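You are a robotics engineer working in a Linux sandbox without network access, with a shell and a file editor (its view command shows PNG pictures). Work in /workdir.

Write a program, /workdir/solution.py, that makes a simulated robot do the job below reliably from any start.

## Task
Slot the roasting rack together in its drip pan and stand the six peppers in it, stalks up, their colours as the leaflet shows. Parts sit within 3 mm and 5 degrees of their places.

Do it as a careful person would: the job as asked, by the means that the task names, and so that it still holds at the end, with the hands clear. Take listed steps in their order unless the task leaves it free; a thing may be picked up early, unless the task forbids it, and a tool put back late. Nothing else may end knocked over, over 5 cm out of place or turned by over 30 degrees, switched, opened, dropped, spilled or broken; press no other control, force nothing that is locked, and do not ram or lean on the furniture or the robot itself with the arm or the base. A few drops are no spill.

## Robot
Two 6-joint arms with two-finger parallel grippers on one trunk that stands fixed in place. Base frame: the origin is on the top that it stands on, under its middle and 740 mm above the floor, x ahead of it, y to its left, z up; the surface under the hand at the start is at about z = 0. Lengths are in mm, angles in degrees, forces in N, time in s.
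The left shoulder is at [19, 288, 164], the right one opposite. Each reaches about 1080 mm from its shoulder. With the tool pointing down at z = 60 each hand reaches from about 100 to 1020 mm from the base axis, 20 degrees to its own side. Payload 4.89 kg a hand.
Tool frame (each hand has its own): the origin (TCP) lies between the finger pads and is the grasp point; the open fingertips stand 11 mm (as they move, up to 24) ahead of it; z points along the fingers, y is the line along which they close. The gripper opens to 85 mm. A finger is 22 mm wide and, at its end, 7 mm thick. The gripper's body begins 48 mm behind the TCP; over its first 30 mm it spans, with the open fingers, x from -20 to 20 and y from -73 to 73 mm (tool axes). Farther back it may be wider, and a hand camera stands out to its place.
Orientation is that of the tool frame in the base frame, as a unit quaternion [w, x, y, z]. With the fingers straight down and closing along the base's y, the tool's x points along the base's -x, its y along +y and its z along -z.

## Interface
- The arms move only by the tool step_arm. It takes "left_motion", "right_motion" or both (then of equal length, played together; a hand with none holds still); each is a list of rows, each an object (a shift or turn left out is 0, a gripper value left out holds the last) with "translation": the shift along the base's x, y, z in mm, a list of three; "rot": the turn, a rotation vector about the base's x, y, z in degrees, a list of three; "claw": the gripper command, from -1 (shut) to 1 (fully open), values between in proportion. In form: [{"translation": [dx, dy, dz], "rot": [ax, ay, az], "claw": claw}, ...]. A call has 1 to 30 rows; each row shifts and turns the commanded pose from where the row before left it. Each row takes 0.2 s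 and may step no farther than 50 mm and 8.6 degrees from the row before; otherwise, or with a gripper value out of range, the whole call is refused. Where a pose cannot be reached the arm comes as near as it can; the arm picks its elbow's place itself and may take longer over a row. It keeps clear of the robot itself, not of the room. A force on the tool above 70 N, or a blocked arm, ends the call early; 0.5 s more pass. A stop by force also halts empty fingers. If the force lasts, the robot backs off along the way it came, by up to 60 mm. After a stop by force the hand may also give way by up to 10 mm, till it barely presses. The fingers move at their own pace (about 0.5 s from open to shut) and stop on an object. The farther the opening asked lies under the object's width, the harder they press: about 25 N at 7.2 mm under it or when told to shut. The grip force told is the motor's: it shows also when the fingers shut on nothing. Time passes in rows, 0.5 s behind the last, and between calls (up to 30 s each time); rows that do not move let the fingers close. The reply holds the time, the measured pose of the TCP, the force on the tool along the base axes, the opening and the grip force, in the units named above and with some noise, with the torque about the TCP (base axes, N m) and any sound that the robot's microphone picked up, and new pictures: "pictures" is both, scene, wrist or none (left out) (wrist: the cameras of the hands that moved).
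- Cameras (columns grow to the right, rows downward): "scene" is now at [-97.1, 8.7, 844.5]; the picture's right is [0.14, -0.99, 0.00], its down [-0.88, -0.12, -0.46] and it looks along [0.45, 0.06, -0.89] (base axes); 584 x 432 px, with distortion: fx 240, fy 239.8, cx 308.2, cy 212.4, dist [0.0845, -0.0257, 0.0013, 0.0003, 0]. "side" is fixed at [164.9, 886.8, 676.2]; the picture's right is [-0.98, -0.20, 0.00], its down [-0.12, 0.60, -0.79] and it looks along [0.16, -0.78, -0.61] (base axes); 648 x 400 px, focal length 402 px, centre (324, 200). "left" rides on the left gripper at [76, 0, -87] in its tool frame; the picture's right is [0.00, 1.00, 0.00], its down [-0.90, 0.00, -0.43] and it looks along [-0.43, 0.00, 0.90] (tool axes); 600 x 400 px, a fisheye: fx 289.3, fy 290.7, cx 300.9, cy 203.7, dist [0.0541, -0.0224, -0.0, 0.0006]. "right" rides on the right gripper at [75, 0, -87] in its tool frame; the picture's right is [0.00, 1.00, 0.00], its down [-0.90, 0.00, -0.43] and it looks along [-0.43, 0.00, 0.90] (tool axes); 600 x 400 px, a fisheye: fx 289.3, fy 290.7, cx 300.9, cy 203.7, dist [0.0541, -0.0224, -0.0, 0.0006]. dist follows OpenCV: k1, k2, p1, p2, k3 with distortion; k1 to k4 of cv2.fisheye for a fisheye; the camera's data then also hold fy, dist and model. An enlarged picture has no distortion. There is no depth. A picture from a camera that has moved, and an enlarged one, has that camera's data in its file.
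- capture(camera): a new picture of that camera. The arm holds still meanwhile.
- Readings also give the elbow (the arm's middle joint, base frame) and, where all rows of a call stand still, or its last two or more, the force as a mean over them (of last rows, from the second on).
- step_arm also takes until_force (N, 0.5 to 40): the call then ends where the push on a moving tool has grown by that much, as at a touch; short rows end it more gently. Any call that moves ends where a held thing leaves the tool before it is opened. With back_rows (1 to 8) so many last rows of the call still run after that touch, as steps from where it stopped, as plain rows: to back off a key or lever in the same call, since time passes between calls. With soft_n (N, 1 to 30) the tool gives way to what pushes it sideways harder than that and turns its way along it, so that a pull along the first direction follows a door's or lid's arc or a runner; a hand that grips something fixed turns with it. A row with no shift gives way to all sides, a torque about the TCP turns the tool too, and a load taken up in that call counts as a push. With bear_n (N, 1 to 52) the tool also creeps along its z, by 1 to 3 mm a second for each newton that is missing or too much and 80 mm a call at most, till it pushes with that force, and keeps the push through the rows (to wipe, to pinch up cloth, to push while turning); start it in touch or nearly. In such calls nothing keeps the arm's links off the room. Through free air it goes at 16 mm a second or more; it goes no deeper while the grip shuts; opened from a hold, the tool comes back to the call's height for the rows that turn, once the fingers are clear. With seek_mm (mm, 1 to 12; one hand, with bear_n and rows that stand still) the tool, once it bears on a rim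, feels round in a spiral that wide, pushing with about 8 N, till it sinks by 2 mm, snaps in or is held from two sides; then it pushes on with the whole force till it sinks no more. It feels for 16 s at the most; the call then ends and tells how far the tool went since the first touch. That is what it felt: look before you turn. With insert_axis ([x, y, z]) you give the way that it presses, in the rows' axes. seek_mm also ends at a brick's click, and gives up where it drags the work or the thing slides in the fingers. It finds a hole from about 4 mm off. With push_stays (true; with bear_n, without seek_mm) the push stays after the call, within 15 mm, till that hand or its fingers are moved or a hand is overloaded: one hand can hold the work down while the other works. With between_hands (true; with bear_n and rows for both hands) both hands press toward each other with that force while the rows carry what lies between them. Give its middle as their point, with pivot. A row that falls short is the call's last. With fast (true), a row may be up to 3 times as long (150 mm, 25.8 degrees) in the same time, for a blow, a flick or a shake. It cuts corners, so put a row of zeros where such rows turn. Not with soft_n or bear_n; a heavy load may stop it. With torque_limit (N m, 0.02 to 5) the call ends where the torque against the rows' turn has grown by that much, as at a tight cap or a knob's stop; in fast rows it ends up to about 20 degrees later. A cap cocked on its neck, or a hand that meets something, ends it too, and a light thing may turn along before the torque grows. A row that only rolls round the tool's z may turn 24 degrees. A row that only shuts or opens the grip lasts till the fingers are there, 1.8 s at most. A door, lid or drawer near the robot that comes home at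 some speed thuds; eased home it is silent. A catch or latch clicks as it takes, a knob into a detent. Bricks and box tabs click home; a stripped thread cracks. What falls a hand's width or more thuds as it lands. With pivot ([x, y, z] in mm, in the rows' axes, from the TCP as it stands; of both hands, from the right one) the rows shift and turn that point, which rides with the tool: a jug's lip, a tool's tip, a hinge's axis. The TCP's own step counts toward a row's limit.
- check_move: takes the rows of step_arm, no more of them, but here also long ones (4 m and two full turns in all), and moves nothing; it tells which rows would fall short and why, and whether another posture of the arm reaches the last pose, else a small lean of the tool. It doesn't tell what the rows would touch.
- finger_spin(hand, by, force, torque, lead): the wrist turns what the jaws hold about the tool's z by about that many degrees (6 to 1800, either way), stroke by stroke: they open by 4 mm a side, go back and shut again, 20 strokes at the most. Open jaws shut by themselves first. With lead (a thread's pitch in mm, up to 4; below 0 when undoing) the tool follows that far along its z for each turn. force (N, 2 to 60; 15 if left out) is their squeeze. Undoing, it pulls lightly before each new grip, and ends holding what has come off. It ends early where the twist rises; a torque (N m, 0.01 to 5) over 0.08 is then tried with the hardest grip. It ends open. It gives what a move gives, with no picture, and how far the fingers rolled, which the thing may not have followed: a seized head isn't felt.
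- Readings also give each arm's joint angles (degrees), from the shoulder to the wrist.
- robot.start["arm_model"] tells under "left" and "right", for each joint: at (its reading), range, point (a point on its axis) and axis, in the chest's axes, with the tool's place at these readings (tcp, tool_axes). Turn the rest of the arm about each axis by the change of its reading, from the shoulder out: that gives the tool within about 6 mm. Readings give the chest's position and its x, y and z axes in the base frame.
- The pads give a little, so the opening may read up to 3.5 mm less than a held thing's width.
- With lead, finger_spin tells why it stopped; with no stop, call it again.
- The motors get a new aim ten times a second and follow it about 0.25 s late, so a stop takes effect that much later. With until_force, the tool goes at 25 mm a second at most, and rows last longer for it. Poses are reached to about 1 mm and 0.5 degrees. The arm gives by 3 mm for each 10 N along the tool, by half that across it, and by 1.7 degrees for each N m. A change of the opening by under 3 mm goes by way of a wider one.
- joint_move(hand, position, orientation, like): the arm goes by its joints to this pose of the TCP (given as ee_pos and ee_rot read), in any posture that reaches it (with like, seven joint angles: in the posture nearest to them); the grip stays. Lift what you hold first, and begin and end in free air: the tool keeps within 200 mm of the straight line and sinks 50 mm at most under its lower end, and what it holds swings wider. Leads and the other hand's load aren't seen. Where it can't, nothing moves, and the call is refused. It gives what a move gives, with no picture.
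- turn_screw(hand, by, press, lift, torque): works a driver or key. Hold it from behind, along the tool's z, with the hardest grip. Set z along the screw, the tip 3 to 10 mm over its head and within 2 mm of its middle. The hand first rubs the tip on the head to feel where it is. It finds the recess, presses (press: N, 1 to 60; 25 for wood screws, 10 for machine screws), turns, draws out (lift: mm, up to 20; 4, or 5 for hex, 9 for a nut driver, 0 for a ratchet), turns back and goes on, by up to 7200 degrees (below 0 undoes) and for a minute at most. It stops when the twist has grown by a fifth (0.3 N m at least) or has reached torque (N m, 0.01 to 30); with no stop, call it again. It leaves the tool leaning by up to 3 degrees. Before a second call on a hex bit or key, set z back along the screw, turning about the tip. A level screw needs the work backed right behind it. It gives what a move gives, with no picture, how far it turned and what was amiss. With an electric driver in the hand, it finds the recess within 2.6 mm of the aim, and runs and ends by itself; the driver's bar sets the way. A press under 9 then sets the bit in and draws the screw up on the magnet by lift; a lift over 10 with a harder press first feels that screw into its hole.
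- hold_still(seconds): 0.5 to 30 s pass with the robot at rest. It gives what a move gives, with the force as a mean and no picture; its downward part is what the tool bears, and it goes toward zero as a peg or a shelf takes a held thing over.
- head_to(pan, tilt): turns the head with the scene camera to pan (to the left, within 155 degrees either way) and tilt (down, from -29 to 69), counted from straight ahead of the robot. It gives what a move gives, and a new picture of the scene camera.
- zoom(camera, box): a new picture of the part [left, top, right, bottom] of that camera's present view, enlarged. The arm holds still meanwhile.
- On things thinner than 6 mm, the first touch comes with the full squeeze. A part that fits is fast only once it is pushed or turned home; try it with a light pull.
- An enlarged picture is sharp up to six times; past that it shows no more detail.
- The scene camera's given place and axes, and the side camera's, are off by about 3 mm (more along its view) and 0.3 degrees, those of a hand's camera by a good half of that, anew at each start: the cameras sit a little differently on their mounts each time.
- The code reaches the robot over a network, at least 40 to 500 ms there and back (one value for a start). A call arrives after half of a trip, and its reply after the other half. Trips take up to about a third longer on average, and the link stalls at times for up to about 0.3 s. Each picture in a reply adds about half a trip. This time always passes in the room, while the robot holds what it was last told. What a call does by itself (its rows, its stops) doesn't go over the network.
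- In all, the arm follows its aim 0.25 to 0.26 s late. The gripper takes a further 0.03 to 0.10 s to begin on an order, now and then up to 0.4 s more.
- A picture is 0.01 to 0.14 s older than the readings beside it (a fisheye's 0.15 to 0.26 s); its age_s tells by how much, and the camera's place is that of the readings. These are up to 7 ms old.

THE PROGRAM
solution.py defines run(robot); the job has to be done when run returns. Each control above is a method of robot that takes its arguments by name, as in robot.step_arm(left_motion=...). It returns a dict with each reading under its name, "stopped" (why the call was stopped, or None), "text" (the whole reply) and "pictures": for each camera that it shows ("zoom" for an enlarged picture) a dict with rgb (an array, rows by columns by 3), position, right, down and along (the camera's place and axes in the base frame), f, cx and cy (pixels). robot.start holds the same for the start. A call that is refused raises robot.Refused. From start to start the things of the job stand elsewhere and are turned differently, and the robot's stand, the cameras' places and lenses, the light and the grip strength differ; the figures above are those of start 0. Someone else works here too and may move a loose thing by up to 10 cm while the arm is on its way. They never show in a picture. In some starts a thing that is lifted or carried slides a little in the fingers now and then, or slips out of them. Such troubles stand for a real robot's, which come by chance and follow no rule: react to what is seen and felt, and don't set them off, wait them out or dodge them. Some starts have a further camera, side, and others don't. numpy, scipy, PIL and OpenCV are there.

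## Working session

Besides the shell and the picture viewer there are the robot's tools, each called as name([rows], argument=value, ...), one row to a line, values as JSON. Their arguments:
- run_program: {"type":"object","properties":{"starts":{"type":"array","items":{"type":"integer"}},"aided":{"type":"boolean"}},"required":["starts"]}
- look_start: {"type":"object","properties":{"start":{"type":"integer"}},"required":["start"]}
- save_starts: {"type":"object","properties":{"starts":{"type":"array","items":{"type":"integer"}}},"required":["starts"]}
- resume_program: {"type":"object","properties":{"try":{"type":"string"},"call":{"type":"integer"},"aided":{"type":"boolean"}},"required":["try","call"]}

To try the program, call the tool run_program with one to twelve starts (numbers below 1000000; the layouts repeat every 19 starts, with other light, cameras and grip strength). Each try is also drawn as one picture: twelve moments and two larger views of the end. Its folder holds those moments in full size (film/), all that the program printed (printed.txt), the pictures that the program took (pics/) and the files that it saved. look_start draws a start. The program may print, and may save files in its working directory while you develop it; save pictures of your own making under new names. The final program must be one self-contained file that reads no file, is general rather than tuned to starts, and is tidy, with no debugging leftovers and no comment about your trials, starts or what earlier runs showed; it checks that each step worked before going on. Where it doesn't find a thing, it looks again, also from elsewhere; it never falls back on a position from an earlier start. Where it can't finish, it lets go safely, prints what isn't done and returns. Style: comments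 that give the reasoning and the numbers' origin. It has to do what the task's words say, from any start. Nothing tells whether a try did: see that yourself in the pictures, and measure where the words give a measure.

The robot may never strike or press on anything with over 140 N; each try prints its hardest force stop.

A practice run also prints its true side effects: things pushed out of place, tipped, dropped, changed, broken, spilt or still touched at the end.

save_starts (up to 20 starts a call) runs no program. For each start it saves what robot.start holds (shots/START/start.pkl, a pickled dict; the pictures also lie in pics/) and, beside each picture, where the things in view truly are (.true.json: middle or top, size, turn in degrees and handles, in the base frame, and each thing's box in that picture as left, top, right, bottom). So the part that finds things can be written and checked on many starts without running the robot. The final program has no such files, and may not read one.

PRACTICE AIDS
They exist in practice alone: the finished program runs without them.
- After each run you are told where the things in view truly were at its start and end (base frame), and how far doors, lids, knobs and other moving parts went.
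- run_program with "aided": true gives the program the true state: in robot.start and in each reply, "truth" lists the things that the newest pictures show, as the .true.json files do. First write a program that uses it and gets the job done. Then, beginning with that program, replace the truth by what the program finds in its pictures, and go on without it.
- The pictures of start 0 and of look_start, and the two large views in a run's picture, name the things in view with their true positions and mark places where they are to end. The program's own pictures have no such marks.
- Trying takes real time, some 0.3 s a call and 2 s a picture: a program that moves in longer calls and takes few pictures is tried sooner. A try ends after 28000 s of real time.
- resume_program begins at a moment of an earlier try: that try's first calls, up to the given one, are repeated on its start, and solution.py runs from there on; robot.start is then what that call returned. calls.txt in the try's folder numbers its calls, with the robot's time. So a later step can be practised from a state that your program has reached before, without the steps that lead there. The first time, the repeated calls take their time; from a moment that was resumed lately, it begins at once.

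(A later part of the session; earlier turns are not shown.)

```bash
cd /workdir; cat src/50_vision.py src/55_search.py
```

```text
# --------------------------------------------------------------------------------------------
# Seeing: a thing's pose is found by laying the edges of its shape on the edges in pictures.
# --------------------------------------------------------------------------------------------

GAMMA = 1.5  # from pixel values to light; with it, bright and dark things measure their true size
# The share of a contour that lies on edges: chance gives up to 0.4, a clear view 0.6 and more.
UNLIKELY, LIKELY, SURE = 0.3, 0.45, 0.55


def sample(image, places):
    """The image's values between its pixels; the places may have any leading shape."""
    flat = places.reshape(-1, 2).astype(np.float32)
    padded = np.pad(flat, ((0, -len(flat) % 512), (0, 0))).reshape(-1, 512, 2)
    values = cv2.remap(image, padded, None, cv2.INTER_LINEAR, borderMode=cv2.BORDER_REPLICATE)
    return values.reshape(-1, image.shape[2])[:len(flat)].reshape(*places.shape[:-1], -1)


class Picture:
    def __init__(self, data, robot_balls, mount):
        """robot_balls: the robot as it then stood; mount: the correction of the camera's pose."""
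        # A lens blurs light, not pixel values: edges are found in light, or dark things look small.
        self.light = cv2.GaussianBlur((data["rgb"].astype(np.float32) / 255) ** GAMMA, (0, 0), 0.6)
        self.rgb = 255 * self.light ** (1 / GAMMA)
        self.stated = frame(data["position"], data["along"], data["right"])
        self.correct(mount)
        self.focal = np.array([data["f"], data.get("fy", data["f"])])
        self.centre = np.array([data["cx"], data["cy"]]) - 0.5
        # The lens, as a table from a ray's angle off the axis to its distance from the centre.
        self.angles = np.radians(np.arange(0, 72, 0.25))
        if data.get("model") == "fisheye":
            ideal, terms = self.angles, data["dist"]
            self.centre -= 0.2
        else:
            ideal, terms = np.tan(self.angles), data.get("dist", [0, 0])[:2]
        self.radii = ideal * (1 + sum(k * ideal ** (2 * n + 2) for n, k in enumerate(terms)))
        last = self.radii.argmax() + 1
        self.angles, self.radii = self.angles[:last], self.radii[:last]
        # The ball that stands for the camera itself hides nothing.
        apart_from_eye = np.linalg.norm(robot_balls[:, :3] - self.eye, axis=1) > robot_balls[:, 3] + 3
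        self.robot_balls = robot_balls[apart_from_eye]

    def correct(self, mount):
        """slack is the spread of the pose: as stated for the cameras, or a fifth once measured."""
        self.pose = self.stated if mount is None else self.stated @ mount
        self.slack = np.repeat([2.0, 0.3] if mount is None else [0.4, 0.07], 3)

    @property
    def eye(self):
        return self.pose[:3, 3]

    def project(self, points):
        local = (points - self.eye) @ self.pose[:3, :3]
        off_axis = np.hypot(local[..., 0], local[..., 1]) + 1e-9
        radius = np.interp(np.arctan2(off_axis, local[..., 2]), self.angles, self.radii, right=9.0)
        return self.centre + local[..., :2] * (radius / off_axis)[..., None] * self.focal

    def rays(self, pixels):
        flat = (pixels - self.centre) / self.focal
        angle = np.interp(np.linalg.norm(flat, axis=-1), self.radii, self.angles)[..., None]
        return np.concatenate([unit(flat) * np.sin(angle), np.cos(angle)], -1) @ self.pose[:3, :3].T

    def on_plane(self, pixels, height):
        """Where the rays through the pixels meet a level plane."""
        rays = self.rays(pixels)
        return self.eye + rays * ((height - self.eye[2]) / np.minimum(rays[..., 2], -1e-3))[..., None]

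    def shows(self, points, boxes):
        """Which points lie in the picture, hidden neither by the robot nor by the boxes."""
        pixels = self.project(points)
        size = np.array(self.rgb.shape[1::-1])
        seen = np.all((pixels > 4) & (pixels < size - 5), 1)
        seen &= unit(points - self.eye) @ self.pose[:3, 2] > np.cos(np.radians(56))
        seen[seen] = ~behind_balls(self.eye, points[seen], self.robot_balls)
        seen[seen] = ~hidden(self.eye, points[seen], [(pose, half - 0.5) for pose, half in boxes])
        return seen


def behind_balls(eye, points, balls):
    centres, reach = balls[:, :3] - eye, np.linalg.norm(points - eye, axis=1)[:, None]
    along = unit(points - eye) @ centres.T
    nearest = np.clip(along, 0, reach)
    return ((centres ** 2).sum(1) - 2 * nearest * along + nearest ** 2 < (balls[:, 3] + 0.5) ** 2).any(1)


def visible_contour(picture, part, pose, boxes):
    """The contour of a thing and of what sits in it, as far as the picture shows it."""
    members, pieces = [(part, pose)] + [(rider, pose @ rider.seat) for rider in part.riders], []
    for member, at in members:
        points, direction, out, tinted = contour(member.kind, at, picture.eye)
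        others = [solid for other, there in members if other is not member for solid in other.boxes(there)]
        seen = picture.shows(points, boxes + others)
        seen &= np.linalg.norm(np.cross(unit(points - picture.eye), direction), axis=1) > 0.3
        if member.colour:  # a pepper hides none of its outline, but that is lost against dark fingers
            seen &= ~behind_balls(picture.eye, points + 25 * unit(points - picture.eye), picture.robot_balls)
        for own in member.boxes(at) * (not member.colour):  # these hide only what does not lie on them
            seen[seen] = ~hidden(picture.eye, points[seen], [own]) | (box_distance(points[seen], [own]) < 2.5)
        pieces.append((points[seen], direction[seen], out[seen], tinted[seen], np.tile(member.tint, (seen.sum(), 1))))
    return map(np.concatenate, zip(*pieces))


def find_edges(picture, part, pose, boxes, reach):
    """Looks for edges across the thing's contour, up to reach mm to either side.

    For each contour point: how far a small motion of the thing (a shift and a turn about its
    middle, along the base's axes) takes it across its edge, the distances to the six best edges
    there, and how well each of them fits (0 to 1). Distances are in mm at the point."""
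    points, direction, out, tinted, tints = visible_contour(picture, part, pose, boxes)
    if not len(points):
        return np.zeros((0, 6)), np.zeros((0, 6)), np.zeros((0, 6)), np.zeros(0), tinted
    across = unit(np.cross(points - picture.eye, direction))
    across *= np.where((across * out).sum(1) < 0, -1, 1)[:, None]
    pixels = picture.project(points)
    tangent = picture.project(points + direction) - pixels
    normal = unit(tangent) @ [[0, 1], [-1, 0]]
    scale = ((picture.project(points + across) - pixels) * normal).sum(1)  # pixels for 1 mm
    normal, scale = normal * np.sign(scale)[:, None], np.abs(scale)
    steps = np.arange(-int(reach * np.median(scale)) - 5, int(reach * np.median(scale)) + 6)
    places = (pixels[:, None, None] + steps[:, None, None] * normal[:, None, None]
              + np.array([-1.2, 0.0, 1.2])[:, None] * tangent[:, None, None])
    light = sample(picture.light, places).mean(2)
    level = (ndimage.maximum_filter1d(light, 9, 1) + ndimage.minimum_filter1d(light, 9, 1)) / 2 + 0.003
    slope = np.gradient(light, axis=1) * 255 / GAMMA * level ** (1 / GAMMA - 1)  # in pixel values
    strength = np.linalg.norm(slope, axis=2)
    fall = np.maximum(-(slope * tints[:, None]).sum(2), 0.0)
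    strength = np.where(tinted[:, None], 0.3 * strength + fall, strength)
    low, middle, high = strength[:, :-2], strength[:, 1:-1], strength[:, 2:]
    # Grain and shading change by up to some 4 levels a pixel; an edge also stands out from them.
    sharp = np.maximum(middle - ndimage.uniform_filter1d(ndimage.minimum_filter1d(middle, 7), 3), 0)
    weight = sharp ** 2 / (sharp ** 2 + 4.0 ** 2) * (middle >= low) * (middle > high)
    weight *= np.where(tinted[:, None], 0.35 + 0.65 * fall[:, 1:-1] / (fall[:, 1:-1] + 2.0), 0.7)
    place = steps[1:-1] + 0.5 * (high - low) / np.maximum(2 * middle - low - high, 1e-3)
    best = np.argsort(-weight, 1)[:, :6]
    lever = np.radians(np.cross(points - part.middle(pose), across))
    return (np.hstack([across, lever]), np.take_along_axis(place, best, 1) / scale[:, None],
            np.take_along_axis(weight, best, 1), 1 / scale, tinted)


def nudged(part, pose, motion):
    """The pose after a shift and a turn about the thing's middle."""
    return shift(*motion[:3]) @ about(part.middle(pose), turn(*motion[3:])) @ pose


def freedom(axes, shifts, turns, lever=(0.0, 0.0, 0.0)):
    """Columns of motions that a thing may have made: one spread along or about each of the axes.

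    lever leads from the point that it turns about to its middle."""
    columns = np.kron(np.eye(2), axes[:3, :3]) * np.concatenate([shifts, turns])
    columns[:3] += np.radians(np.cross(columns[3:].T, lever)).T
    return columns[:, np.abs(columns).sum(0) > 0]


def best_match(levers, places, weights, width, random):
    """The motion, in spreads, that lays most contour points on edges: a search that narrows."""
    cell = width / 2
    grid = np.arange(-np.abs(places[weights > 0]).max(initial=1) - 4 * width, 0, cell)
    grid = np.arange(-len(grid), len(grid) + 1) * cell
    stiffness = levers.T @ levers / len(levers)
    size, rows = levers.shape[1], np.arange(len(levers)) * len(grid)
    crowd = random.normal(size=(2000, size)) * random.uniform(0, 1, (2000, 1)) ** 0.5
    for blur in width * np.array([2.5, 1.8, 1.3, 1.0, 1.0]):
        table = (weights[..., None] * np.exp(-0.5 * ((grid - places[..., None]) / blur) ** 2)).max(1)
        # Where edges lie thick, meeting one says little.
        table -= ndimage.uniform_filter1d(table, 2 * int(5 * blur / cell) + 1)
        cells = np.clip((crowd @ levers.T - grid[0]) / cell + 0.5, 0, len(grid) - 1).astype(int)
        score = table.ravel()[cells + rows].sum(1) - 0.5 * (crowd ** 2).sum(1)
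        elite = crowd[np.argsort(-score)[:60]]
        spread = np.linalg.cholesky(np.linalg.inv(stiffness / blur ** 2 + 4 * np.eye(size)))
        steps = random.normal(size=(900, size)) * random.uniform(0.1, 1, (900, 1)) @ spread.T
        crowd = np.vstack([elite, np.repeat(elite, 15, 0) + steps])
    return elite[0]


def camera_effect(picture, middle):
    """How a thing seems to move when the camera shifts along and turns about its own axes."""
    axes = picture.pose[:3, :3]
    swing = np.radians(np.cross(axes.T, middle - picture.eye)).T
    return -np.block([[axes, swing], [0 * axes, axes]])


class Fit:
    """A thing's pose as it fits the pictures best, starting from a guess.

    seen: how many points of its contour are in view; support: the share that lies on edges."""

    def __init__(self, part, guess, free, pictures, boxes):
        random = np.random.default_rng(0)
        self.pose, self.support, self.seen, self.errors = guess, 0.0, 0, np.zeros((len(pictures), 6))
        if not pictures:
            return
        radius = max(np.linalg.norm(half) for _, half in part.boxes(guess))
        reach = min(2.5 * (np.abs(free[:3]).max() + np.radians(np.abs(free[3:]).max()) * radius / 2), 35)
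        # The unknowns, in spreads: the thing's motions, then each picture's own error.
        own = free.shape[1]
        total = np.zeros(own + 6 * len(pictures))
        for stage in range(4):
            found = [find_edges(p, part, self.pose, boxes, reach if stage < 2 else 2.5) for p in pictures]
            levers, places, weights, pixel, tinted = map(np.concatenate, zip(*found))
            if len(levers) < 12:
                return
            width = np.hypot(0.35, 0.6 * pixel)  # the shapes are good to about a third of a mm
            moves = np.hstack([levers @ free, linalg.block_diag(*[
                edges[0] @ camera_effect(p, part.middle(self.pose)) * p.slack
                for p, edges in zip(pictures, found)])])
            places = places + (moves[:, :own] @ total[:own])[:, None]  # counted from the guess
            before = total[:own].copy()
            if stage < 2:
                pick = slice(None, None, 1 + len(levers) // 400)
                total[:own] = best_match(moves[pick, :own], places[pick], weights[pick],
                                         max(np.median(width), reach / 30), random)
                total[own:] = 0.0
            for widen in (2.0, 1.5, 1.0, 1.0, 1.0):
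                match = weights * np.exp(-0.5 * ((places - (moves @ total)[:, None]) / (widen * width[:, None])) ** 2)
                place, match = places[np.arange(len(places)), match.argmax(1)], match.max(1)
                trust = match / width ** 2 / 4  # neighbours share their errors: four count as one
                normal = moves.T * trust @ moves + np.eye(len(total))
                total = np.linalg.solve(normal, moves.T @ (trust * place))
            self.pose = nudged(part, self.pose, free @ (total[:own] - before))
        self.seen = len(match)
        # Edges without a tint to go by weigh 0.7 at best, and are met by chance more often.
        self.support = np.average(match / np.where(tinted, 1.0, 0.7), weights=np.where(tinted, 1.0, 0.4))
        self.errors = total[own:].reshape(-1, 6)
        self.information = levers.T * trust @ levers
        self.pull = levers.T @ (trust * (place - moves[:, :own] @ total[:own]))

    @property
    def good(self):
        return self.support > LIKELY and self.seen > 30

    def align(self, pictures):
        """Takes the errors that the fit found out of its pictures, for measuring against the thing."""
        for picture, error in zip(pictures, self.errors * [p.slack for p in pictures]):
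            picture.pose = picture.pose @ shift(*error[:3]) @ turn(*error[3:])
            picture.slack = picture.slack / 2


def refit_along(part, fit, pictures, boxes):
    """A rail's long edges fit wherever it lies along them, so its ends get a search of their own."""
    if part.kind != "rail":
        return fit
    again = Fit(part, fit.pose, freedom(fit.pose, (14, 0.2, 0.3), (0.2, 0.2, 0.1)), pictures, boxes)
    return again if again.support > fit.support + 0.02 else fit


def calibrate(pan, views, boxes):
    """Corrects the hand cameras' poses, and the pan's, so that all views of the pan agree.

    views: each camera's pictures. Returns the corrections and the fewest views that any rests on."""
    # The pan may lie anywhere on the table; a hand camera sits off by some 2 mm and 0.2 degrees.
    spreads = np.array([30.0, 30.0, 10.0] + [2.0, 2.0, 2.0, 0.2, 0.2, 0.2] * len(views))
    total, mounts = np.zeros(len(spreads)), [np.eye(4) for _ in views]
    for slack in (4.0, 1.5, 1.0):
        normal, pull, used = np.diag(spreads ** -2), -total / spreads ** 2, [0] * len(views)
        for k, pictures in enumerate(views):
            for picture in pictures:
                picture.correct(mounts[k])
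                fit = Fit(pan, pan.pose, freedom(pan.pose, [slack] * 3, [0.4, 0.4, slack / 3]), [picture], boxes)
                if fit.support < 0.5:
                    continue
                seen = np.concatenate([pan.middle(fit.pose) - pan.middle(), difference(pan.pose, fit.pose)[1]])
                effect = np.zeros((6, len(spreads)))
                effect[[0, 1, 5], [0, 1, 2]] = 1
                effect[:, 3 + 6 * k:9 + 6 * k] = camera_effect(picture, pan.middle())
                normal += effect.T @ fit.information @ effect
                pull += effect.T @ (fit.information @ seen + fit.pull)
                used[k] += 1
        step = np.linalg.solve(normal, pull)
        total += step
        pan.move_to(moved(pan.pose, [step[0], step[1], 0.0], step[2] * UP))
        mounts = [shift(*error[:3]) @ turn(*error[3:]) for error in total[3:].reshape(-1, 6)]
    return mounts, min(used)


def tint_map(picture, tint, height, boxes):
    """The picture in one tint, with NaN wherever the level plane at this height is hidden."""
    size = picture.rgb.shape[1::-1]
    coarse = np.stack(np.meshgrid(*(np.arange(2, n, 4) for n in size)), -1)
    open_view = picture.shows(picture.on_plane(coarse.reshape(-1, 2), height), boxes)
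    mask = cv2.resize(open_view.reshape(coarse.shape[:2]).astype(np.uint8), size, interpolation=cv2.INTER_NEAREST)
    return np.where(mask, picture.rgb @ np.float32(tint), np.float32(np.nan))


def search(part, rest, pictures, boxes, area, count):
    """Rough poses in which the thing, lying as in rest, would explain edges in the pictures.

    Each trial lays one point of its outline on one edge pixel, which fixes place and heading;
    the rest of the outline then votes. area is a box that the thing's middle has to be in."""
    random = np.random.default_rng(0)
    points, _, out, tinted = contour(part.kind, rest, part.middle(rest) + 3000 * UP)
    points = points - part.middle(rest) * [1, 1, 0]
    choice = random.permutation(np.flatnonzero(tinted & (np.abs(out[:, 2]) < 0.9)))[:72]
    # Places in the plane are complex numbers here, so that a turn is a product.
    outline, heights = points[choice, :2] @ [1, 1j], points[choice, 2]
    out = unit(out[choice, :2]) @ [1, 1j]
    maps = [tint_map(picture, part.tint, heights.min(), boxes) for picture in pictures]

    def votes(places, turns, some):
        total = np.zeros(len(places))
        for picture, image in zip(pictures, maps):
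            sides = places[:, None, None] + turns[:, None, None] * (outline[some] + out[some] * [[-2.0], [3.5]])
            sides = np.stack([sides.real, sides.imag, np.broadcast_to(heights[some], sides.shape)], -1)
            values = sample(image[..., None], np.clip(picture.project(sides), 0, 2000))[..., 0]
            contrast = np.nan_to_num(values[:, 0] - values[:, 1])
            total += (contrast / np.hypot(contrast, 15.0)).mean(1)
        return total * (box_distance(np.stack([places.real, places.imag, 0 * total], 1), [area]) <= 0)

    places, turns = [], []
    for picture, image in zip(pictures, maps):
        slope = np.stack(np.gradient(ndimage.gaussian_filter(image, 1.2))[::-1], -1)
        steep = np.nan_to_num(np.linalg.norm(slope, axis=2))
        rows, columns = np.nonzero((steep > 2.5) & (steep > 0.8 * ndimage.maximum_filter(steep, 3)))
        pixels = np.stack([columns, rows], 1)
        pixels = pixels[box_distance(picture.on_plane(pixels, heights.mean()) * [1, 1, 0], [area]) < np.abs(outline).max()]
        if not len(pixels):
            continue
        pixels = pixels[random.integers(len(pixels), size=24000 // len(pictures))]
        which = random.integers(len(outline), size=len(pixels))
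        along = unit(slope[pixels[:, 1], pixels[:, 0]]) @ [[0, 1], [-1, 0]]
        here, there = (picture.on_plane(p, heights[which])[:, :2] @ [1, 1j] for p in (pixels, pixels + along))
        turns.append(np.exp(1j * np.angle(-1j * (there - here) / out[which])))
        places.append(here - turns[-1] * outline[which])
    if not places:
        return []
    places, turns = np.concatenate(places), np.concatenate(turns)
    best = np.argsort(-votes(places, turns, slice(18)))[:500]
    places, turns = places[best], turns[best]
    score = votes(places, turns, slice(None))
    # The better ones climb: small random steps are kept where they win votes.
    for step in np.geomspace(6.0, 1.2, 14):
        best = np.argsort(-score)[:max(120, len(score) * 2 // 3)]
        places, turns, score = places[best], turns[best], score[best]
        noise = random.normal(size=(3, len(best))) * step * (random.uniform(size=(3, len(best))) < 0.5)
        new = places + turns * (noise[0] + 1j * noise[1]), turns * np.exp(1j * noise[2] / np.abs(outline).max())
        gain = np.maximum(votes(*new, slice(None)) - score, 0)
        places, turns, score = np.where(gain, new[0], places), np.where(gain, new[1], turns), score + gain
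    found = []
    while len(found) < count and score.max() > 0.15:
        k = score.argmax()
        found.append(shift(places[k].real, places[k].imag) @ turn(z=np.angle(turns[k], deg=True))
                     @ shift(*-part.middle(rest)[:2]) @ rest)
        same_way = np.abs(np.angle((turns / turns[k]) ** (1 if part.colour else 2))) < 0.8
        score[(np.abs(places - places[k]) < 25) & same_way] = 0
    return found


def colour_of(rgb):
    """The name of a pepper's colour, by hue; wood lies between red and yellow."""
    hue, saturation, _ = cv2.cvtColor(np.float32(rgb).reshape(1, 1, 3), cv2.COLOR_RGB2HSV).ravel()
    if saturation < 0.3:
        return None
    if hue < 17 or hue > 335:
        return "red"
    if 36 < hue < 62 and saturation > 0.6:
        return "yellow"
    return "green" if 68 < hue < 170 else None


def has_its_colour(part, pose, pictures, boxes):
    points = apply(pose, [(0, 0, z) for z in range(30, 70, 5)]) + 8 * UP
    if lean(pose) < 45:  # of a standing pepper only the shoulders show
        points = apply(pose, [(13 * np.cos(a), 13 * np.sin(a), 73) for a in RING[::6]])
    names = [colour_of(rgb) for picture in pictures
             for rgb in sample(picture.rgb, picture.project(points))[picture.shows(points, boxes)]]
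    return names.count(part.colour) > 0.4 * len(names)


def read_colours(picture, leaflet):
    """The colours in the leaflet's view from above, in the order of HOLES, or None.

    That view fills the sheet's lower right corner, at 0.56 of the true size. A pepper shows there
    as a ring of its colour round the calyx; the six rings are laid where they are most vivid."""
    def printed(x, y):
        points = apply(leaflet.pose @ SHEET_OF_LEAFLET, np.stack([x, y, 0 * x], -1))
        return sample(picture.rgb, picture.project(points))

    paper = np.percentile(printed(*np.mgrid[55.0:205:2, 5.0:115:2]).reshape(-1, 3), 92, axis=0)
    rings = 0.56 * (np.array(HOLES) @ [1, 1j])[:, None] + 7.0 * np.exp(1j * RING[::3])
    rings = (np.mgrid[110:139, 50:79].T.reshape(-1, 2) @ [1, 1j])[:, None, None] + rings
    tones = printed(rings.real, rings.imag) * 200 / paper
    best = np.sqrt(np.ptp(tones, axis=3)).sum((1, 2)).argmax()
    colours = [colour_of(np.median(ring, 0)) for ring in tones[best]]
    return colours if all(colours.count(name) == 2 for name in COLOURS) else None
```

```bash
cd /workdir; cat src/60_plan.py
```

```text
# --------------------------------------------------------------------------------------------
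# Planning: which hand takes a part where, and how it gets to its seat
# --------------------------------------------------------------------------------------------

LIFT = 55.0  # takes a part out of its holder, or a pepper's tip out of its hole
HALF_FINGER = 11.0


class Grasp(NamedTuple):
    cost: float
    pose: np.ndarray  # of the tool, in the part's frame
    width: float  # of the part between the pads
    opening: float  # on the way in
    by_touch: bool = False  # whether the fingertips have to go right down to what it lies on


def tipped(tilt, width):
    """From the fingertips' foremost corner to the tool, leaning in the plane of the pads."""
    return (shift(z=-HALF_FINGER * abs(np.sin(np.radians(tilt)))) @ turn(y=tilt)
            @ shift(z=-fingertip(width)))


@functools.cache
def standard_grasps(kind):
    """The ways to hold a part that do not depend on how it lies, the best first.

    Steel is pinched by its faces: best deep, square and near the middle, where its weight has no
    lever. A pepper is taken at its widest, from the stalk's side, with the pads 7 mm past its axis."""
    if kind == "pepper":
        return [Grasp(abs(slant - 45) / 3 + flip / 40,
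                      shift(z=64) @ turn(y=slant) @ DOWN @ turn(z=flip) @ shift(z=-16), 31.5, 39.0)
                for slant in (45, 60, 75, 83) for flip in (0, 180)]
    offsets, tips, tilts = {
        "end": ((0, 17, 34, 52), (36.0,), (0, 20, 40)),
        "rail": ((0, 15, 30, 45, 60, 75, 88, 98), (5.0, 15.5), (0, 15, 30, 40, 50, 60)),
        "plate": ((0,), (PLATE_THICKNESS + 2,), (0, 15, 30))}[kind]
    sides = [np.eye(4)] + [shift(z=SOLIDS[kind][0][2][1]) @ turn(y=180)] * (kind != "plate")
    own, grasps = Part(kind).boxes(np.eye(4)), []
    for x, tip, tilt, flip, side in itertools.product(
            {sign * x for x in offsets for sign in (1, -1)}, tips,
            {sign * tilt for tilt in tilts for sign in (1, -1)}, (0, 180), sides):
        pose = side @ shift(x, 0, tip) @ DOWN @ turn(z=flip) @ tipped(tilt, SHEET)
        lever = abs(apply(pose, [0, 0, 14])[0])
        balls = carried(pose, gripper_balls(24))
        if lever < 103 and (box_distance(balls[:, :3], own) - balls[:, 3]).min() > 1:
            grasps.append(Grasp(0.6 * lever + 0.4 * abs(tilt) + 0.8 * (tip - tips[0]), pose, 5.0, 24.0))
    return sorted(grasps, key=lambda grasp: grasp.cost)


def clamps(part, boxes):
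    """The ways to take a sheet that lies flat or leans low: across its width, from above."""
    if part.kind not in ("end", "rail") or abs(part.pose[2, 1]) < 0.6:
        return
    along = part.pose[:3, 0]
    across = unit(np.cross(UP, along))
    offsets = (33,) if part.kind == "end" else (0, 20, 40, 55, 68, 78, 98)
    for x in {sign * x for x in offsets for sign in (1, -1)}:
        corners = apply(part.pose, [(x, y, z) for y in (-2, 2) for z in SOLIDS[part.kind][0][2]])
        width, centre, lowest = np.ptp(corners @ across), corners.mean(0), corners[corners[:, 2].argmin()]
        low_boxes = [(pose, half) for pose, half in boxes if pose[2, 3] < lowest[2] + 3]
        support = ground(corners.mean(0, keepdims=True) * 0.1 + lowest * 0.9, low_boxes)[0]
        edge = support if lowest[2] < support + 3 else lowest[2]
        opening = min(width + 14, FULL_OPENING)
        fingers = centre + np.outer([-1, 1, -1, 1], across) * np.repeat([width, opening + 14], 2)[:, None] / 2
        centre[2] = max(ground(fingers, low_boxes).max() + 1.5, edge - 6)
        if centre[2] > edge + 2.5:  # the pads would pass over its edge
            continue
        for tilt, flip in itertools.product((0, 15, -15, 30, -30, 45, -45), (0, 180)):
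            tool = frame(centre, np.cross(across, along), along) @ turn(z=flip) @ tipped(tilt, width)
            yield Grasp(20 + 0.4 * abs(x) + abs(tilt), inverse(part.pose) @ tool, width, opening,
                        centre[2] > edge - 5)


def side_by_side(first, second):
    """Whether two hands can hold a sheet like this, and either can come and go."""
    pairs = (first, second), (backed(first, APPROACH), second), (first, backed(second, APPROACH))
    fingers = [apply(pose, [(0, 0, -20), (0, 0, 16)]) for pose in (first, second)]  # middle lines
    return (first[:3, 2] @ second[:3, 2] > -0.6 and segment_distance(*fingers) > 3 * HALF_FINGER
            and all(hands_clearance(*pair) > 4 for pair in pairs))


# Where a sheet may be handed over, with z pointing up between the two hands; the squarest first.
MEETINGS = np.array([
    shift(*point) @ turn(z=z + 90) @ turn(x, y)
    for point in itertools.product((220, 300, 380), range(-200, 401, 100), (140, 200))
    for x, y, z in sorted(itertools.product((0, 25, -25), (0, 25, -25), range(-90, 91, 30)), key=np.linalg.norm)])


class Pick(NamedTuple):
    cost: float
    hand: Hand
    pose: np.ndarray  # of the part, as one of its look-alikes
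    grasp: Grasp


class Planner:
    """Plans for one part and one seat, with the other things where they now are."""

    def __init__(self, shop, part, seat=None):
        self.shop, self.part, self.boxes = shop, part, shop.boxes(part)
        self.seat = None if seat is None else shop.pan.pose @ seat
        self.hover = ENTRY[part.kind] + HOVER
        self.known = {}

    def placing(self, hand, grip, opening):
        """The seat's look-alike that suits this grip best, after its cost; or None."""
        key = hand.side, grip.tobytes()
            options = []
            for seat in self.part.alike(self.seat):
                place = seat @ grip
                room = hand.reaches([place, raised(place, self.hover)], self.boxes, opening)
                if room > 0:
                    room = min(room, hand.reaches([place, backed(place, APPROACH)], self.boxes, opening))
                if room > 0:
                    joints = solve_all(hand.side, [place])[0]
                    near_limit = np.maximum(12 - np.minimum(joints - JOINT_LOW, JOINT_HIGH - joints), 0).sum()
                    cost = 3 * max(7 - room, 0) + near_limit + np.abs(joints - hand.joints).sum() / 40
                    options.append((cost + self.shop.jitter(), seat))
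            self.known[key] = min(options, key=lambda option: option[0], default=None)

    def picks(self, pose):
        """The ways to pick the part up from this pose, roughly the best first."""
        part, options = self.part, []
        for same in part.alike(pose) if part.colour else [pose]:
            for grasp in standard_grasps(part.kind) + list(clamps(part, self.boxes)):
                tool = same @ grasp.pose
                if tool[2, 2] < -0.3:
                    options.append((grasp.cost + 40 * abs(tool[2, 1]) + self.shop.jitter(), same, grasp, tool))
        for cost, same, grasp, tool in sorted(options, key=lambda option: option[0]):
            for hand in self.shop.hands:
                room = hand.reaches([tool], self.boxes, grasp.width)
                if room > 0:
                    way = [backed(tool, APPROACH), tool, raised(tool, LIFT)]
                    room = min(room, hand.reaches(way, self.boxes, grasp.opening))
                if room > 0:
                    yield Pick(cost + 3 * max(2.5 - room, 0), hand, same, grasp)

    def direct(self, pose):
        """The best pick after which the same hand can seat the part, or None."""
        best = None
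        for pick in self.picks(pose):
            if best and pick.cost > best.cost - 8:
                break
            placing = self.placing(pick.hand, pick.grasp.pose, pick.grasp.opening)
            if placing and (not best or pick.cost + placing[0] < best.cost):
                best = pick._replace(cost=pick.cost + placing[0])
        return best

    def indirect(self, pose):
        """The best pick after which the part can be handed over or laid down better, or None."""
        picks = list(itertools.islice(self.picks(pose), 40))
        ways = [lambda pick: self.hand_over(pick.hand, pick.grasp.pose, False),
                lambda pick: self.hand_over(pick.hand, pick.grasp.pose, True),
                lambda pick: self.better_place(pick.hand, pick.grasp.pose, pick.grasp.opening)]
        return next((pick for way in ways for pick in picks if way(pick) is not None), None)

    def free_places(self, hand, grip, opening):
        """The poses in which the hand can lay the part where such a part lay before, nearest first."""
        part = self.part
        homes = [home for kind, home in self.shop.homes if kind == part.kind]
        for home in sorted(homes, key=lambda home: np.linalg.norm(part.middle(home) - part.middle())):
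            for yaw in (0, 180, 30, 150, -30, -150, 90, -90) if part.colour else (0,):
                pose = about(part.middle(home), turn(z=yaw)) @ home
                balls = carried(raised(pose, 4.0 if part.colour else 16.0), part.balls)
                if (box_distance(balls[:, :3], self.boxes) - balls[:, 3]).min() < 1:
                    continue
                for same in sorted(part.alike(pose), key=lambda same: (same @ grip)[2, 2])[:2]:
                    tool = same @ grip
                    if hand.reaches([raised(tool, LIFT), tool, backed(tool, APPROACH)], self.boxes, opening) > 0:
                        yield same
                        break

    def any_places(self, hand):
        """The poses in which the hand, fingers down, can rest the part on the boards; lowest first."""
        tools = []
        for (_, home), yaw in itertools.product(self.shop.homes, range(0, 360, 45)):
            tool = shift(*home[:2, 3]) @ turn(z=yaw) @ DOWN
            balls = carried(tool, np.vstack([hand.load, gripper_balls(round(hand.loose))]))
            tools.append(raised(tool, (ground(balls[:, :3], self.boxes) - balls[:, 2] + balls[:, 3]).max() + 2))
        for tool in sorted(tools, key=lambda tool: tool[2, 3]):
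            if hand.reaches([raised(tool, LIFT), tool], self.boxes, hand.loose) > 0:
                yield tool @ inverse(hand.grip)

    def better_place(self, hand, grip, opening):
        """A free place from which the part can go straight to its seat, or None."""
        return next((pose for pose in self.free_places(hand, grip, opening) if self.direct(pose)), None)

    def takeovers(self, giver, grip, and_back):
        """The grasps that leave room for the giver's and lead to the seat; if need be, by way of
        handing the part back."""
        for grasp in standard_grasps(self.part.kind):
            if not side_by_side(grip, grasp.pose):
                continue
            if self.placing(giver.other, grasp.pose, grasp.opening):
                yield grasp
            elif and_back and grasp.cost > 25 and next(self.takeovers(giver.other, grasp.pose, False), None):
                yield grasp

    def can_meet(self, giver, grip, grasp, pose, margin):
        give, take = pose @ grip, pose @ grasp.pose
        joints = solve_all(giver.side, [give]), solve_all(giver.other.side, [take])
        return (np.isfinite(joints).all()
                and giver.other.reaches([take, backed(take, APPROACH)], self.boxes, 40, other=joints[0]) > margin
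                and giver.reaches([give, backed(give, APPROACH)], self.boxes, 45, other=joints[1]) > margin
                and giver.reaches([give], self.boxes, 45, carried(inverse(grip), self.part.balls)) > margin)

    def hand_over(self, giver, grip, and_back):
        """A pose of a sheet at which the other hand can take it, and that hand's grasp; or None.

        The hands meet low and near to where the part is, each coming down from its own side."""
        if self.part.kind not in ("end", "rail"):
            return None
        away = np.linalg.norm(MEETINGS[:, :3, 3] - self.part.middle() * [1, 1, 0], axis=1)
        meetings = MEETINGS[np.argsort(away + 5 * self.shop.jitter(len(away)), kind="stable")]
        load = carried(inverse(grip), self.part.balls)
        for grasp in itertools.islice(self.takeovers(giver, grip, and_back), 0, 16, 2):
            wrists = backed(grip, 150)[:3, 3], backed(grasp.pose, 150)[:3, 3]
            poses = meetings @ inverse(frame(self.part.middle(np.eye(4)), -grip[:3, 2] - grasp.pose[:3, 2],
                                             (wrists[1] - wrists[0]) * MIRROR[giver.side][1]))
            poses = poses[((poses @ grip)[:, 2, 2] < 0.1) & ((poses @ grasp.pose)[:, 2, 2] < 0.1)]
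            give, take = solve_all(giver.side, poses @ grip), solve_all(giver.other.side, poses @ grasp.pose)
            fine = np.flatnonzero(np.isfinite(give + take).all(1))
            arms = skeleton(giver.side, give[fine])[1], skeleton(giver.other.side, take[fine])[1]
            for pose in poses[fine[np.minimum(body_clearance(*arms), body_clearance(*arms[::-1])) > 3]][:150]:
                balls = carried(pose, self.part.balls)[:, :3]
                if (min(box_distance(balls, self.boxes).min(), balls[:, 2].min()) > 40
                        and swing_clearance((pose @ grip)[None], load, self.boxes)[0] > 0
                        and self.can_meet(giver, grip, grasp, pose, 3.0)):
                    return pose, grasp
        return None
```

```bash
cd /workdir; cat src/70_shop.py
```

```text
# --------------------------------------------------------------------------------------------
# The workshop: what is known of where things are, and the looking that keeps it true
# --------------------------------------------------------------------------------------------

TABLE = box(np.eye(4), (-50, 650), (-550, 800), (-10, 10))
LOOKOUTS = np.array([(300, 440, 0), (320, -150, 0), (280, 150, 0), (150, -350, 0), (450, 650, 0)], float)
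# Views: the bearings from the thing to the camera that suit (or any), the elevation, the distance.
OVERVIEWS = [((), 88, 400), ((0,), 55, 330)]
CLOSE_VIEWS = [((), 85, 260), ((0, 180), 50, 260), ((90, 270), 50, 260)]
# From all round, near and far, so that a camera's shift can be told from its turn.
PAN_VIEWS = [((0,), 60, 250), ((120,), 60, 250), ((240,), 60, 250), ((), 85, 180), ((), 38, 330)]

# Spreads along and about a thing's own axes: at rest as it should lie, fallen, and in its seat.
RESTING = {"end": ((4, 3, 0.3), (1, 0.3, 2)), "rail": ((4, 3, 0.3), (1, 0.2, 2)),
           "plate": ((4, 4, 1.2), (1, 1, 2)), "pepper": ((0.6, 3, 3), (5, 1, 0))}
FLAT_ON_TABLE = (4, 4, 0), (0, 0, 2)
FALLEN = {"end": ((5, 5, 5), (15, 5, 5)), "rail": ((5, 5, 5), (20, 3, 3)),
          "plate": ((5, 5, 5), (6, 6, 4)), "pepper": ((5, 5, 5), (8, 8, 0))}
SEATED = {"end": ((1.5, 1.5, 3), (3, 2, 1)), "rail": ((1.5, 1.5, 3), (4, 2, 1)),
          "plate": ((1.5, 1.5, 3), (3, 2, 1)), "pepper": ((0.5, 0.5, 3), (4, 4, 0))}
# Along and about the tool's axes: between flat pads a sheet can only slide and pivot.
PINCHED = (6, 0.25, 6), (0.3, 5, 0.3)
ROUND_IN_HAND = (6, 1, 6), (3, 6, 3)
# The sheets that stand in a board's holders, and how.
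HOLDERS = {"rack board": ("rail", [shift(0, y, BOARD_TOP) for y in (-100, -52)]),
           "pepper board": ("end", [shift(x, 0, BOARD_TOP) @ turn(z=90) for x in (-115, -68)])}


def rests(part, level, fallen):
    """The ways in which a thing may lie on a level surface."""
    if part.kind == "pepper":  # its axis rises by 7 degrees to the stalk
        return [shift(z=level + 14) @ turn(y=83) @ shift(z=-MIDDLES["pepper"])]
    flat = [shift(z=level + 5) @ turn(x=90)] * (fallen and part.kind in ("end", "rail"))
    return [shift(z=level)] + flat


def fit_loosely(part, guess, pictures, boxes, spreads):
    guess = part.alike(guess)[0]
    fit = Fit(part, guess, freedom(guess, *spreads.get(part.kind, FLAT_ON_TABLE)), pictures, boxes)
    return refit_along(part, fit, pictures, boxes) if fit.support > UNLIKELY else fit


def round_about(place, reach):
    return box(shift(*place[:2]), (-reach, reach), (-reach, reach), (-10, 10))


class Workshop:
    def __init__(self, robot):
        self.robot = robot
        self.hands = left, right = Hand(robot, "left"), Hand(robot, "right")
        left.other, right.other = right, left
        self.lenses = {camera: Picture(data, NO_LOAD, None) for camera, data in robot.start["pictures"].items()}
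        self.leaflet, self.pan = Part("leaflet"), Part("pan")
        self.boards = [Part(kind) for kind in HOLDERS]
        self.pieces = ([Part(kind) for kind in ("plate", "end", "end", "rail", "rail")]
                       + [Part("pepper", colour) for colour in COLOURS * 2])
        self.colours = None  # for the holes, as the leaflet shows them
        self.homes = []  # the kind and the first place of each piece
        self.setbacks = 0  # in the present step
        self.random = np.random.default_rng(0)

    def jitter(self, count=None):
        """Random extra costs that grow as setbacks repeat, so that the same way is not tried again."""
        return self.random.uniform(0, 10 * np.clip(self.setbacks - 1, 0, 4), count)

    def boxes(self, *but):
        return [solid for part in [self.leaflet, self.pan] + self.boards + self.pieces
                if part.pose is not None and part not in but for solid in part.boxes()]

    def obstacles(self, *but):
        """The boxes, and all the room that a thing might take up whose place is not known."""
        boxes = self.boxes(*but)
        if self.leaflet.pose is None:
            boxes.append(box(np.eye(4), (400, 900), (-600, 800), (0, 295)))
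        if any(part.pose is None for part in [self.pan] + self.pieces):
            boxes.append(box(np.eye(4), (-50, 900), (-600, 800), (0, TALLEST - 15)))
        return boxes

    def lying(self):
        """The pieces that are known to be neither in a hand nor in the rack."""
        held = [hand.part for hand in self.hands]
        return [part for part in self.pieces if part.pose is not None and part.seat is None and part not in held]

    # ---- Pictures

    def photograph(self, hand=None, target=None):
        """A picture by a hand's camera or else the head's; with a target, enlarged round that."""
        camera = hand.side if hand else "scene"
        if target is None:
            data = self.robot.capture(camera=camera)["pictures"][camera]
        else:
            lens, half = self.lenses[camera], 140 if hand else 50
            if hand:
                target = apply(lens.pose @ inverse(hand.pose @ CAMERA_IN_TOOL), target)
            u, v = np.clip(lens.project(target), half, np.array(lens.rgb.shape[1::-1]) - half).astype(int).tolist()
            data = self.robot.zoom(camera=camera, box=[u - half, v - half, u + half, v + half])["pictures"]["zoom"]
        arms = np.vstack([arm_balls(arm.side, arm.joints, arm.pose, arm.opening) for arm in self.hands])
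        return Picture(data, arms, hand.mount if hand else None)

    @staticmethod
    def is_parked(hand):
        return np.abs(hand.joints - PARKED).max() < 3

    def park(self, hand):
        if not self.is_parked(hand):
            hand.travel(skeleton(hand.side, PARKED)[0][0], self.obstacles(hand.part), FULL_OPENING)

    def take_view(self, hand, points, view, boxes, to_come=(), faces=()):
        """Brings an empty hand's camera to where it sees the points; returns whether it could.

        boxes may hide them; to_come are poses that the other hand must still be able to take;
        faces are the normals of planes that should not be seen edge-on."""
        bearings, elevation, distance = view
        poses, costs = [], []
        for bearing, higher, farther, roll in itertools.product(
                range(0, 360, 20), (0, -12, 12, 24), (0, 70), (90, 270, 0, 180)):
            if elevation + higher <= 90:  # the target lies 12 degrees off the axis, away from the fingers
                poses.append(turn(z=bearing) @ turn(y=90 - elevation - higher) @ shift(z=distance + farther)
                             @ DOWN @ turn(z=roll) @ turn(x=-12))
                off = min((abs((bearing - wanted + 180) % 360 - 180) for wanted in bearings), default=0)
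                costs.append(off + 1.5 * abs(higher) + farther / 4 + 15 * (roll % 180 == 0))
        cameras = shift(*points.mean(0)) @ np.array(poses)
        tools = cameras @ inverse(CAMERA_IN_TOOL)
        joints, obstacles, other = solve_all(hand.side, tools), self.obstacles(), hand.other
        costs = costs + np.abs(joints - hand.joints).sum(1) / 15 + self.jitter(len(costs))
        for normal in faces:
            costs += 200 * np.maximum(0.45 - np.abs(unit(cameras[:, :3, 3] - points.mean(0)) @ normal), 0)
        good = np.argsort(costs)[:np.isfinite(costs).sum()]
        for posture in [other.joints] + [solve_all(other.side, [pose]) for pose in to_come]:
            if len(good) and np.isfinite(posture).all():
                good = good[hand.clearance(joints[good], obstacles, 20.0, FULL_OPENING, other=posture) > 8]
        arm = arm_balls(other.side, other.joints, other.pose, other.opening)

        def cost(k):
            eye = cameras[k, :3, 3]
            return costs[k] + 100 * np.mean(behind_balls(eye, points, arm) | hidden(eye, points, boxes))

        for k in sorted(good[:80], key=cost)[:3]:
            with contextlib.suppress(NoWay):
                hand.travel(tools[k], obstacles, FULL_OPENING)
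                hand.rest()
                return True
        return False

    def look_at(self, target, views, enlarged=False, hand=None):
        """Pictures of a place from these views, by the empty hand on its side unless one is named."""
        free = [hand] if hand else [hand for hand in self.hands[::1 if target[1] > 60 else -1] if not hand.part]
        for hand in free:
            if not hand.other.part:
                self.park(hand.other)
            pictures = [self.photograph(hand, target if enlarged else None)
                        for view in views if self.take_view(hand, target[None], view, self.leaflet_boxes())]
            if pictures:
                return pictures
        return []

    def leaflet_boxes(self):
        return [] if self.leaflet.pose is None else self.leaflet.boxes()

    # ---- Finding things

    def is_possible(self, part, pose, pictures):
        """Whether a piece there would take up no other's room, and show its own colour."""
        if part not in self.pieces:
            return True
        balls = carried(pose, part.balls)[:, :3]
        taken = box_distance(balls, self.boxes(part, self.pan, *self.boards)) < 1.0
        return (taken.mean() < 0.25 and balls[:, 2].min() > -4
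                and (not part.colour or has_its_colour(part, pose, pictures, self.boxes(part))))

    def candidates(self, part, pictures, area, level, fallen):
        """Fits of the thing at the places in the area where the pictures show something like it."""
        guesses = [guess for rest in rests(part, level, fallen)
                   for guess in search(part, rest, pictures, self.leaflet_boxes(), area, 4)]
        # A sheet on its side, or a half-built rack, differs but little from itself turned round.
        guesses += [about(part.middle(guess), turn(z=180)) @ guess
                    for guess in guesses if part.riders or (lean(guess) > 45 and not part.colour)]
        return [fit_loosely(part, guess, pictures, self.boxes(part), FALLEN if fallen else RESTING)
                for guess in guesses]

    def find(self, parts, pictures, level):
        """Gives their places to those of the things that the pictures show lying as they should."""
        sorts = {part.name: part for part in parts}.values()
        fits = [(fit, sort.name) for sort in sorts for fit in self.candidates(sort, pictures, TABLE, level, False)]
        for fit, name in sorted(fits, key=lambda found: -found[0].support):
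            part = next((part for part in parts if part.name == name and part.pose is None), None)
            if part and fit.good and self.is_possible(part, fit.pose, pictures):
                part.move_to(fit.pose)

    def find_boards(self, pictures):
        """A board is hard to tell from the table, so it is sought under the sheets that stand on it."""
        for board in self.boards:
            kind, holders = HOLDERS[board.kind]
            guesses = [same @ inverse(holder) for sheet in self.lying() if sheet.kind == kind and lean(sheet.pose) < 8
                       for same in sheet.alike(sheet.pose) for holder in holders]
            guesses = [shift(*guess[:2, 3]) @ turn(z=heading(guess)) for guess in guesses]
            fits = [fit_loosely(board, guess, pictures, self.boxes(board), RESTING)
                    for guess in guesses + [board.pose] * (board.pose is not None)]
            best = max((fit for fit in fits if fit.seen > 80), key=lambda fit: fit.support, default=None)
            if best and (best.good or board.pose is None):
                board.pose = best.pose

    def review(self, pictures):
        """Follows the lying pieces that the pictures show, and gives up the places of those gone."""
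        for part in self.lying():
            fit = fit_loosely(part, part.pose, pictures, self.boxes(part), RESTING)
            if fit.seen > 100 and fit.support > SURE and not part.within(fit.pose, 2.5, 2.5):
                part.pose = fit.pose
            elif fit.seen > 100 and fit.support < UNLIKELY:
                part.lose()

    def locate(self, part):
        """Seeks a thing round its last place, then all over the table; returns whether it is found."""
        stations = [(place, OVERVIEWS) for place in LOOKOUTS]
        likely = [] if part.last_seen is None else [part.last_seen]
        if likely:
            stations.insert(0, (part.middle(part.last_seen) * [1, 1, 0], CLOSE_VIEWS))
        levels = [PAN_FLOOR] if part in self.pieces else [0.0]
        if part in self.pieces and self.pan.pose is not None:  # it may have fallen into or on to the rack
            likely += [self.pan.pose @ seat for seat in SEATS[part.kind] if not self.is_filled(seat)]
            levels += [RACK_TOP] * bool(self.pan.riders)
        for place, views in stations:
            pictures = self.look_at(place, views)
            if not pictures:
                continue
            self.review(pictures)
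            fits = [fit_loosely(part, guess, pictures, self.boxes(part), FALLEN) for guess in likely]
            for level in levels:
                fits += self.candidates(part, pictures, round_about(place, 220), level, True)
            fits = [fit for fit in fits
                    if fit.support > UNLIKELY and fit.seen > 40 and self.is_possible(part, fit.pose, pictures)]
            for fit in sorted(fits, key=lambda fit: -fit.support)[:2]:
                close = self.look_at(part.middle(fit.pose), CLOSE_VIEWS, True) or pictures
                fit = fit_loosely(part, fit.pose, close, self.boxes(part), FALLEN)
                if fit.good and self.is_possible(part, fit.pose, close):
                    part.move_to(fit.pose)
                    self.find_boards(pictures)
                    return True
        return False

    def find_missing(self):
        """Finds whatever is not known to be anywhere. The job goes on without a piece that is gone."""
        for thing in (self.leaflet, self.pan):
            if thing.pose is None and not self.locate(thing):
                raise Setback(f"the {thing.name} is nowhere to be seen")
        while part := next((part for part in self.pieces if part.pose is None), None):
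            if not self.locate(part):
                print(f"One {part.name} is nowhere to be seen.")
                self.pieces.remove(part)

    def survey(self):
        """Finds everything, and on the way measures how the hand cameras sit on their mounts."""
        for hand in self.hands:
            self.park(hand)
        pictures = [self.photograph(hand) for hand in (None, *self.hands)]
        for thing in (self.leaflet, self.pan):
            self.find([thing], pictures, 0.0)
            if thing.pose is None and not self.locate(thing):
                raise Setback(f"the {thing.name} is nowhere to be seen")
        self.colours = self.colours or self.read_leaflet()
        if not self.colours:
            raise Setback("the leaflet's colours cannot be made out")
        views = [self.look_at(self.pan.middle(), PAN_VIEWS, hand=hand) for hand in self.hands]
        mounts, fewest = calibrate(self.pan, views, self.leaflet_boxes())
        if fewest < 4:
            self.pan.lose()
            raise Setback("the views of the pan do not agree")
        for hand, mount in zip(self.hands, mounts):
            hand.mount = mount
        pictures = [picture for place in LOOKOUTS[1::-1] for picture in self.look_at(place, OVERVIEWS)]
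        self.find(self.pieces, pictures, BOARD_TOP)
        self.find_boards(pictures)
        self.homes = [(part.kind, part.pose) for part in self.lying()]

    def read_leaflet(self):
        """The colours for the holes: through the head's camera, or else from nearer by."""
        panel = apply(self.leaflet.pose @ SHEET_OF_LEAFLET, [130, 60, 0])
        colours = read_colours(self.photograph(None, panel), self.leaflet)
        for view in (((180,), 55, 300), ((140, 220), 45, 250), ((180,), 70, 220)):
            if not colours:
                pictures = self.look_at(panel, [view], True)
                colours = pictures and read_colours(pictures[0], self.leaflet)
        return colours

    # ---- Measuring

    def observe(self, hand, tool, to_come=()):
        """Brings the other hand's camera to look at the held part, as it will be at this tool pose.

        It looks square to the part's slipping, if it can get there. Returns whether it has a view."""
        part, pose = hand.part, tool @ inverse(hand.grip)
        bearing = heading((tool if part.colour else pose) @ turn(z=90))
        points = carried(pose, part.balls)[::1 if part.colour else 3, :3]
        faces = [tool[:3, 1]] + [pose[:3, 1]] * (not part.colour)
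        view = (bearing, bearing + 180), 42, 280
        return self.take_view(hand.other, points, view, self.boxes(part), [tool, *to_come], faces)

    def both_views(self, hand, target):
        hand.rest()
        return [self.photograph(hand), self.photograph(hand.other, target)]

    def measure(self, hand, pictures):
        """Finds out how the part now lies in the fingers."""
        part, fits = hand.part, []
        for slide, pivot in [(0, 0), *itertools.product((0, 20, -20), (14, -14, 28, -28)), (25, 0), (-25, 0)]:
            guess = hand.pose @ shift(x=slide) @ turn(y=pivot) @ inverse(hand.grip)
            free = freedom(hand.pose, *(ROUND_IN_HAND if part.colour else PINCHED), part.middle(guess) - hand.pose[:3, 3])
            fits.append(Fit(part, guess, free, pictures, self.boxes(part)))
            if fits[-1].good and fits[-1].support > SURE:
                break
        # Of two fits that are about as good, the smaller slip is the likelier.
        best = max(fits, key=lambda fit: (fit.good, fit.support - apart(part.pose, fit.pose)[1] / 500))
        best = refit_along(part, best, pictures, self.boxes(part))
        if not best.good:
            raise Setback(f"the pictures do not show how the {part.name} lies in the hand")
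        part.pose, hand.grip = best.pose, inverse(best.pose) @ hand.pose

    def follow_pan(self, pictures):
        """Checks that the pan is where it was, follows it if nudged, and sets the pictures right by it."""
        pan, boxes = self.pan, self.boxes(self.pan, *self.pan.riders)
        fit = fit_loosely(pan, pan.pose, pictures, boxes, RESTING)
        # Dark and half hidden, it shows weakly; but chance would not keep it just where it was.
        if not (fit.good or fit.support > UNLIKELY and pan.within(fit.pose, 2.0, 1.0)):
            pan.lose()
            raise Setback("the pan is not where it was")
        if not pan.within(fit.pose, 1.2, 0.6):  # less than that is the pictures' own error
            pan.move_to(fit.pose)
        Fit(pan, pan.pose, freedom(pan.pose, (0.1, 0.1, 0), (0, 0, 0.05)), pictures, boxes).align(pictures)
        return pictures

    def look_at_rack(self):
        return self.follow_pan(self.look_at(self.pan.middle() + 50 * UP, CLOSE_VIEWS, True))

    def is_filled(self, seat):
        return any(rider.seat is seat for rider in self.pan.riders)

    def sits(self, part, seat, pictures):
        """Whether the part is seen in its seat, with room for the errors of measuring.

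        These are about 0.6 mm and 1 degree; and a pepper's lean shows a quarter less than it is."""
        wanted = self.pan.pose @ seat
        fit = Fit(part, wanted, freedom(wanted, *SEATED[part.kind]), pictures, self.boxes(part))
        return fit.good and part.within(wanted, 2.3, 3.2, fit.pose)
```

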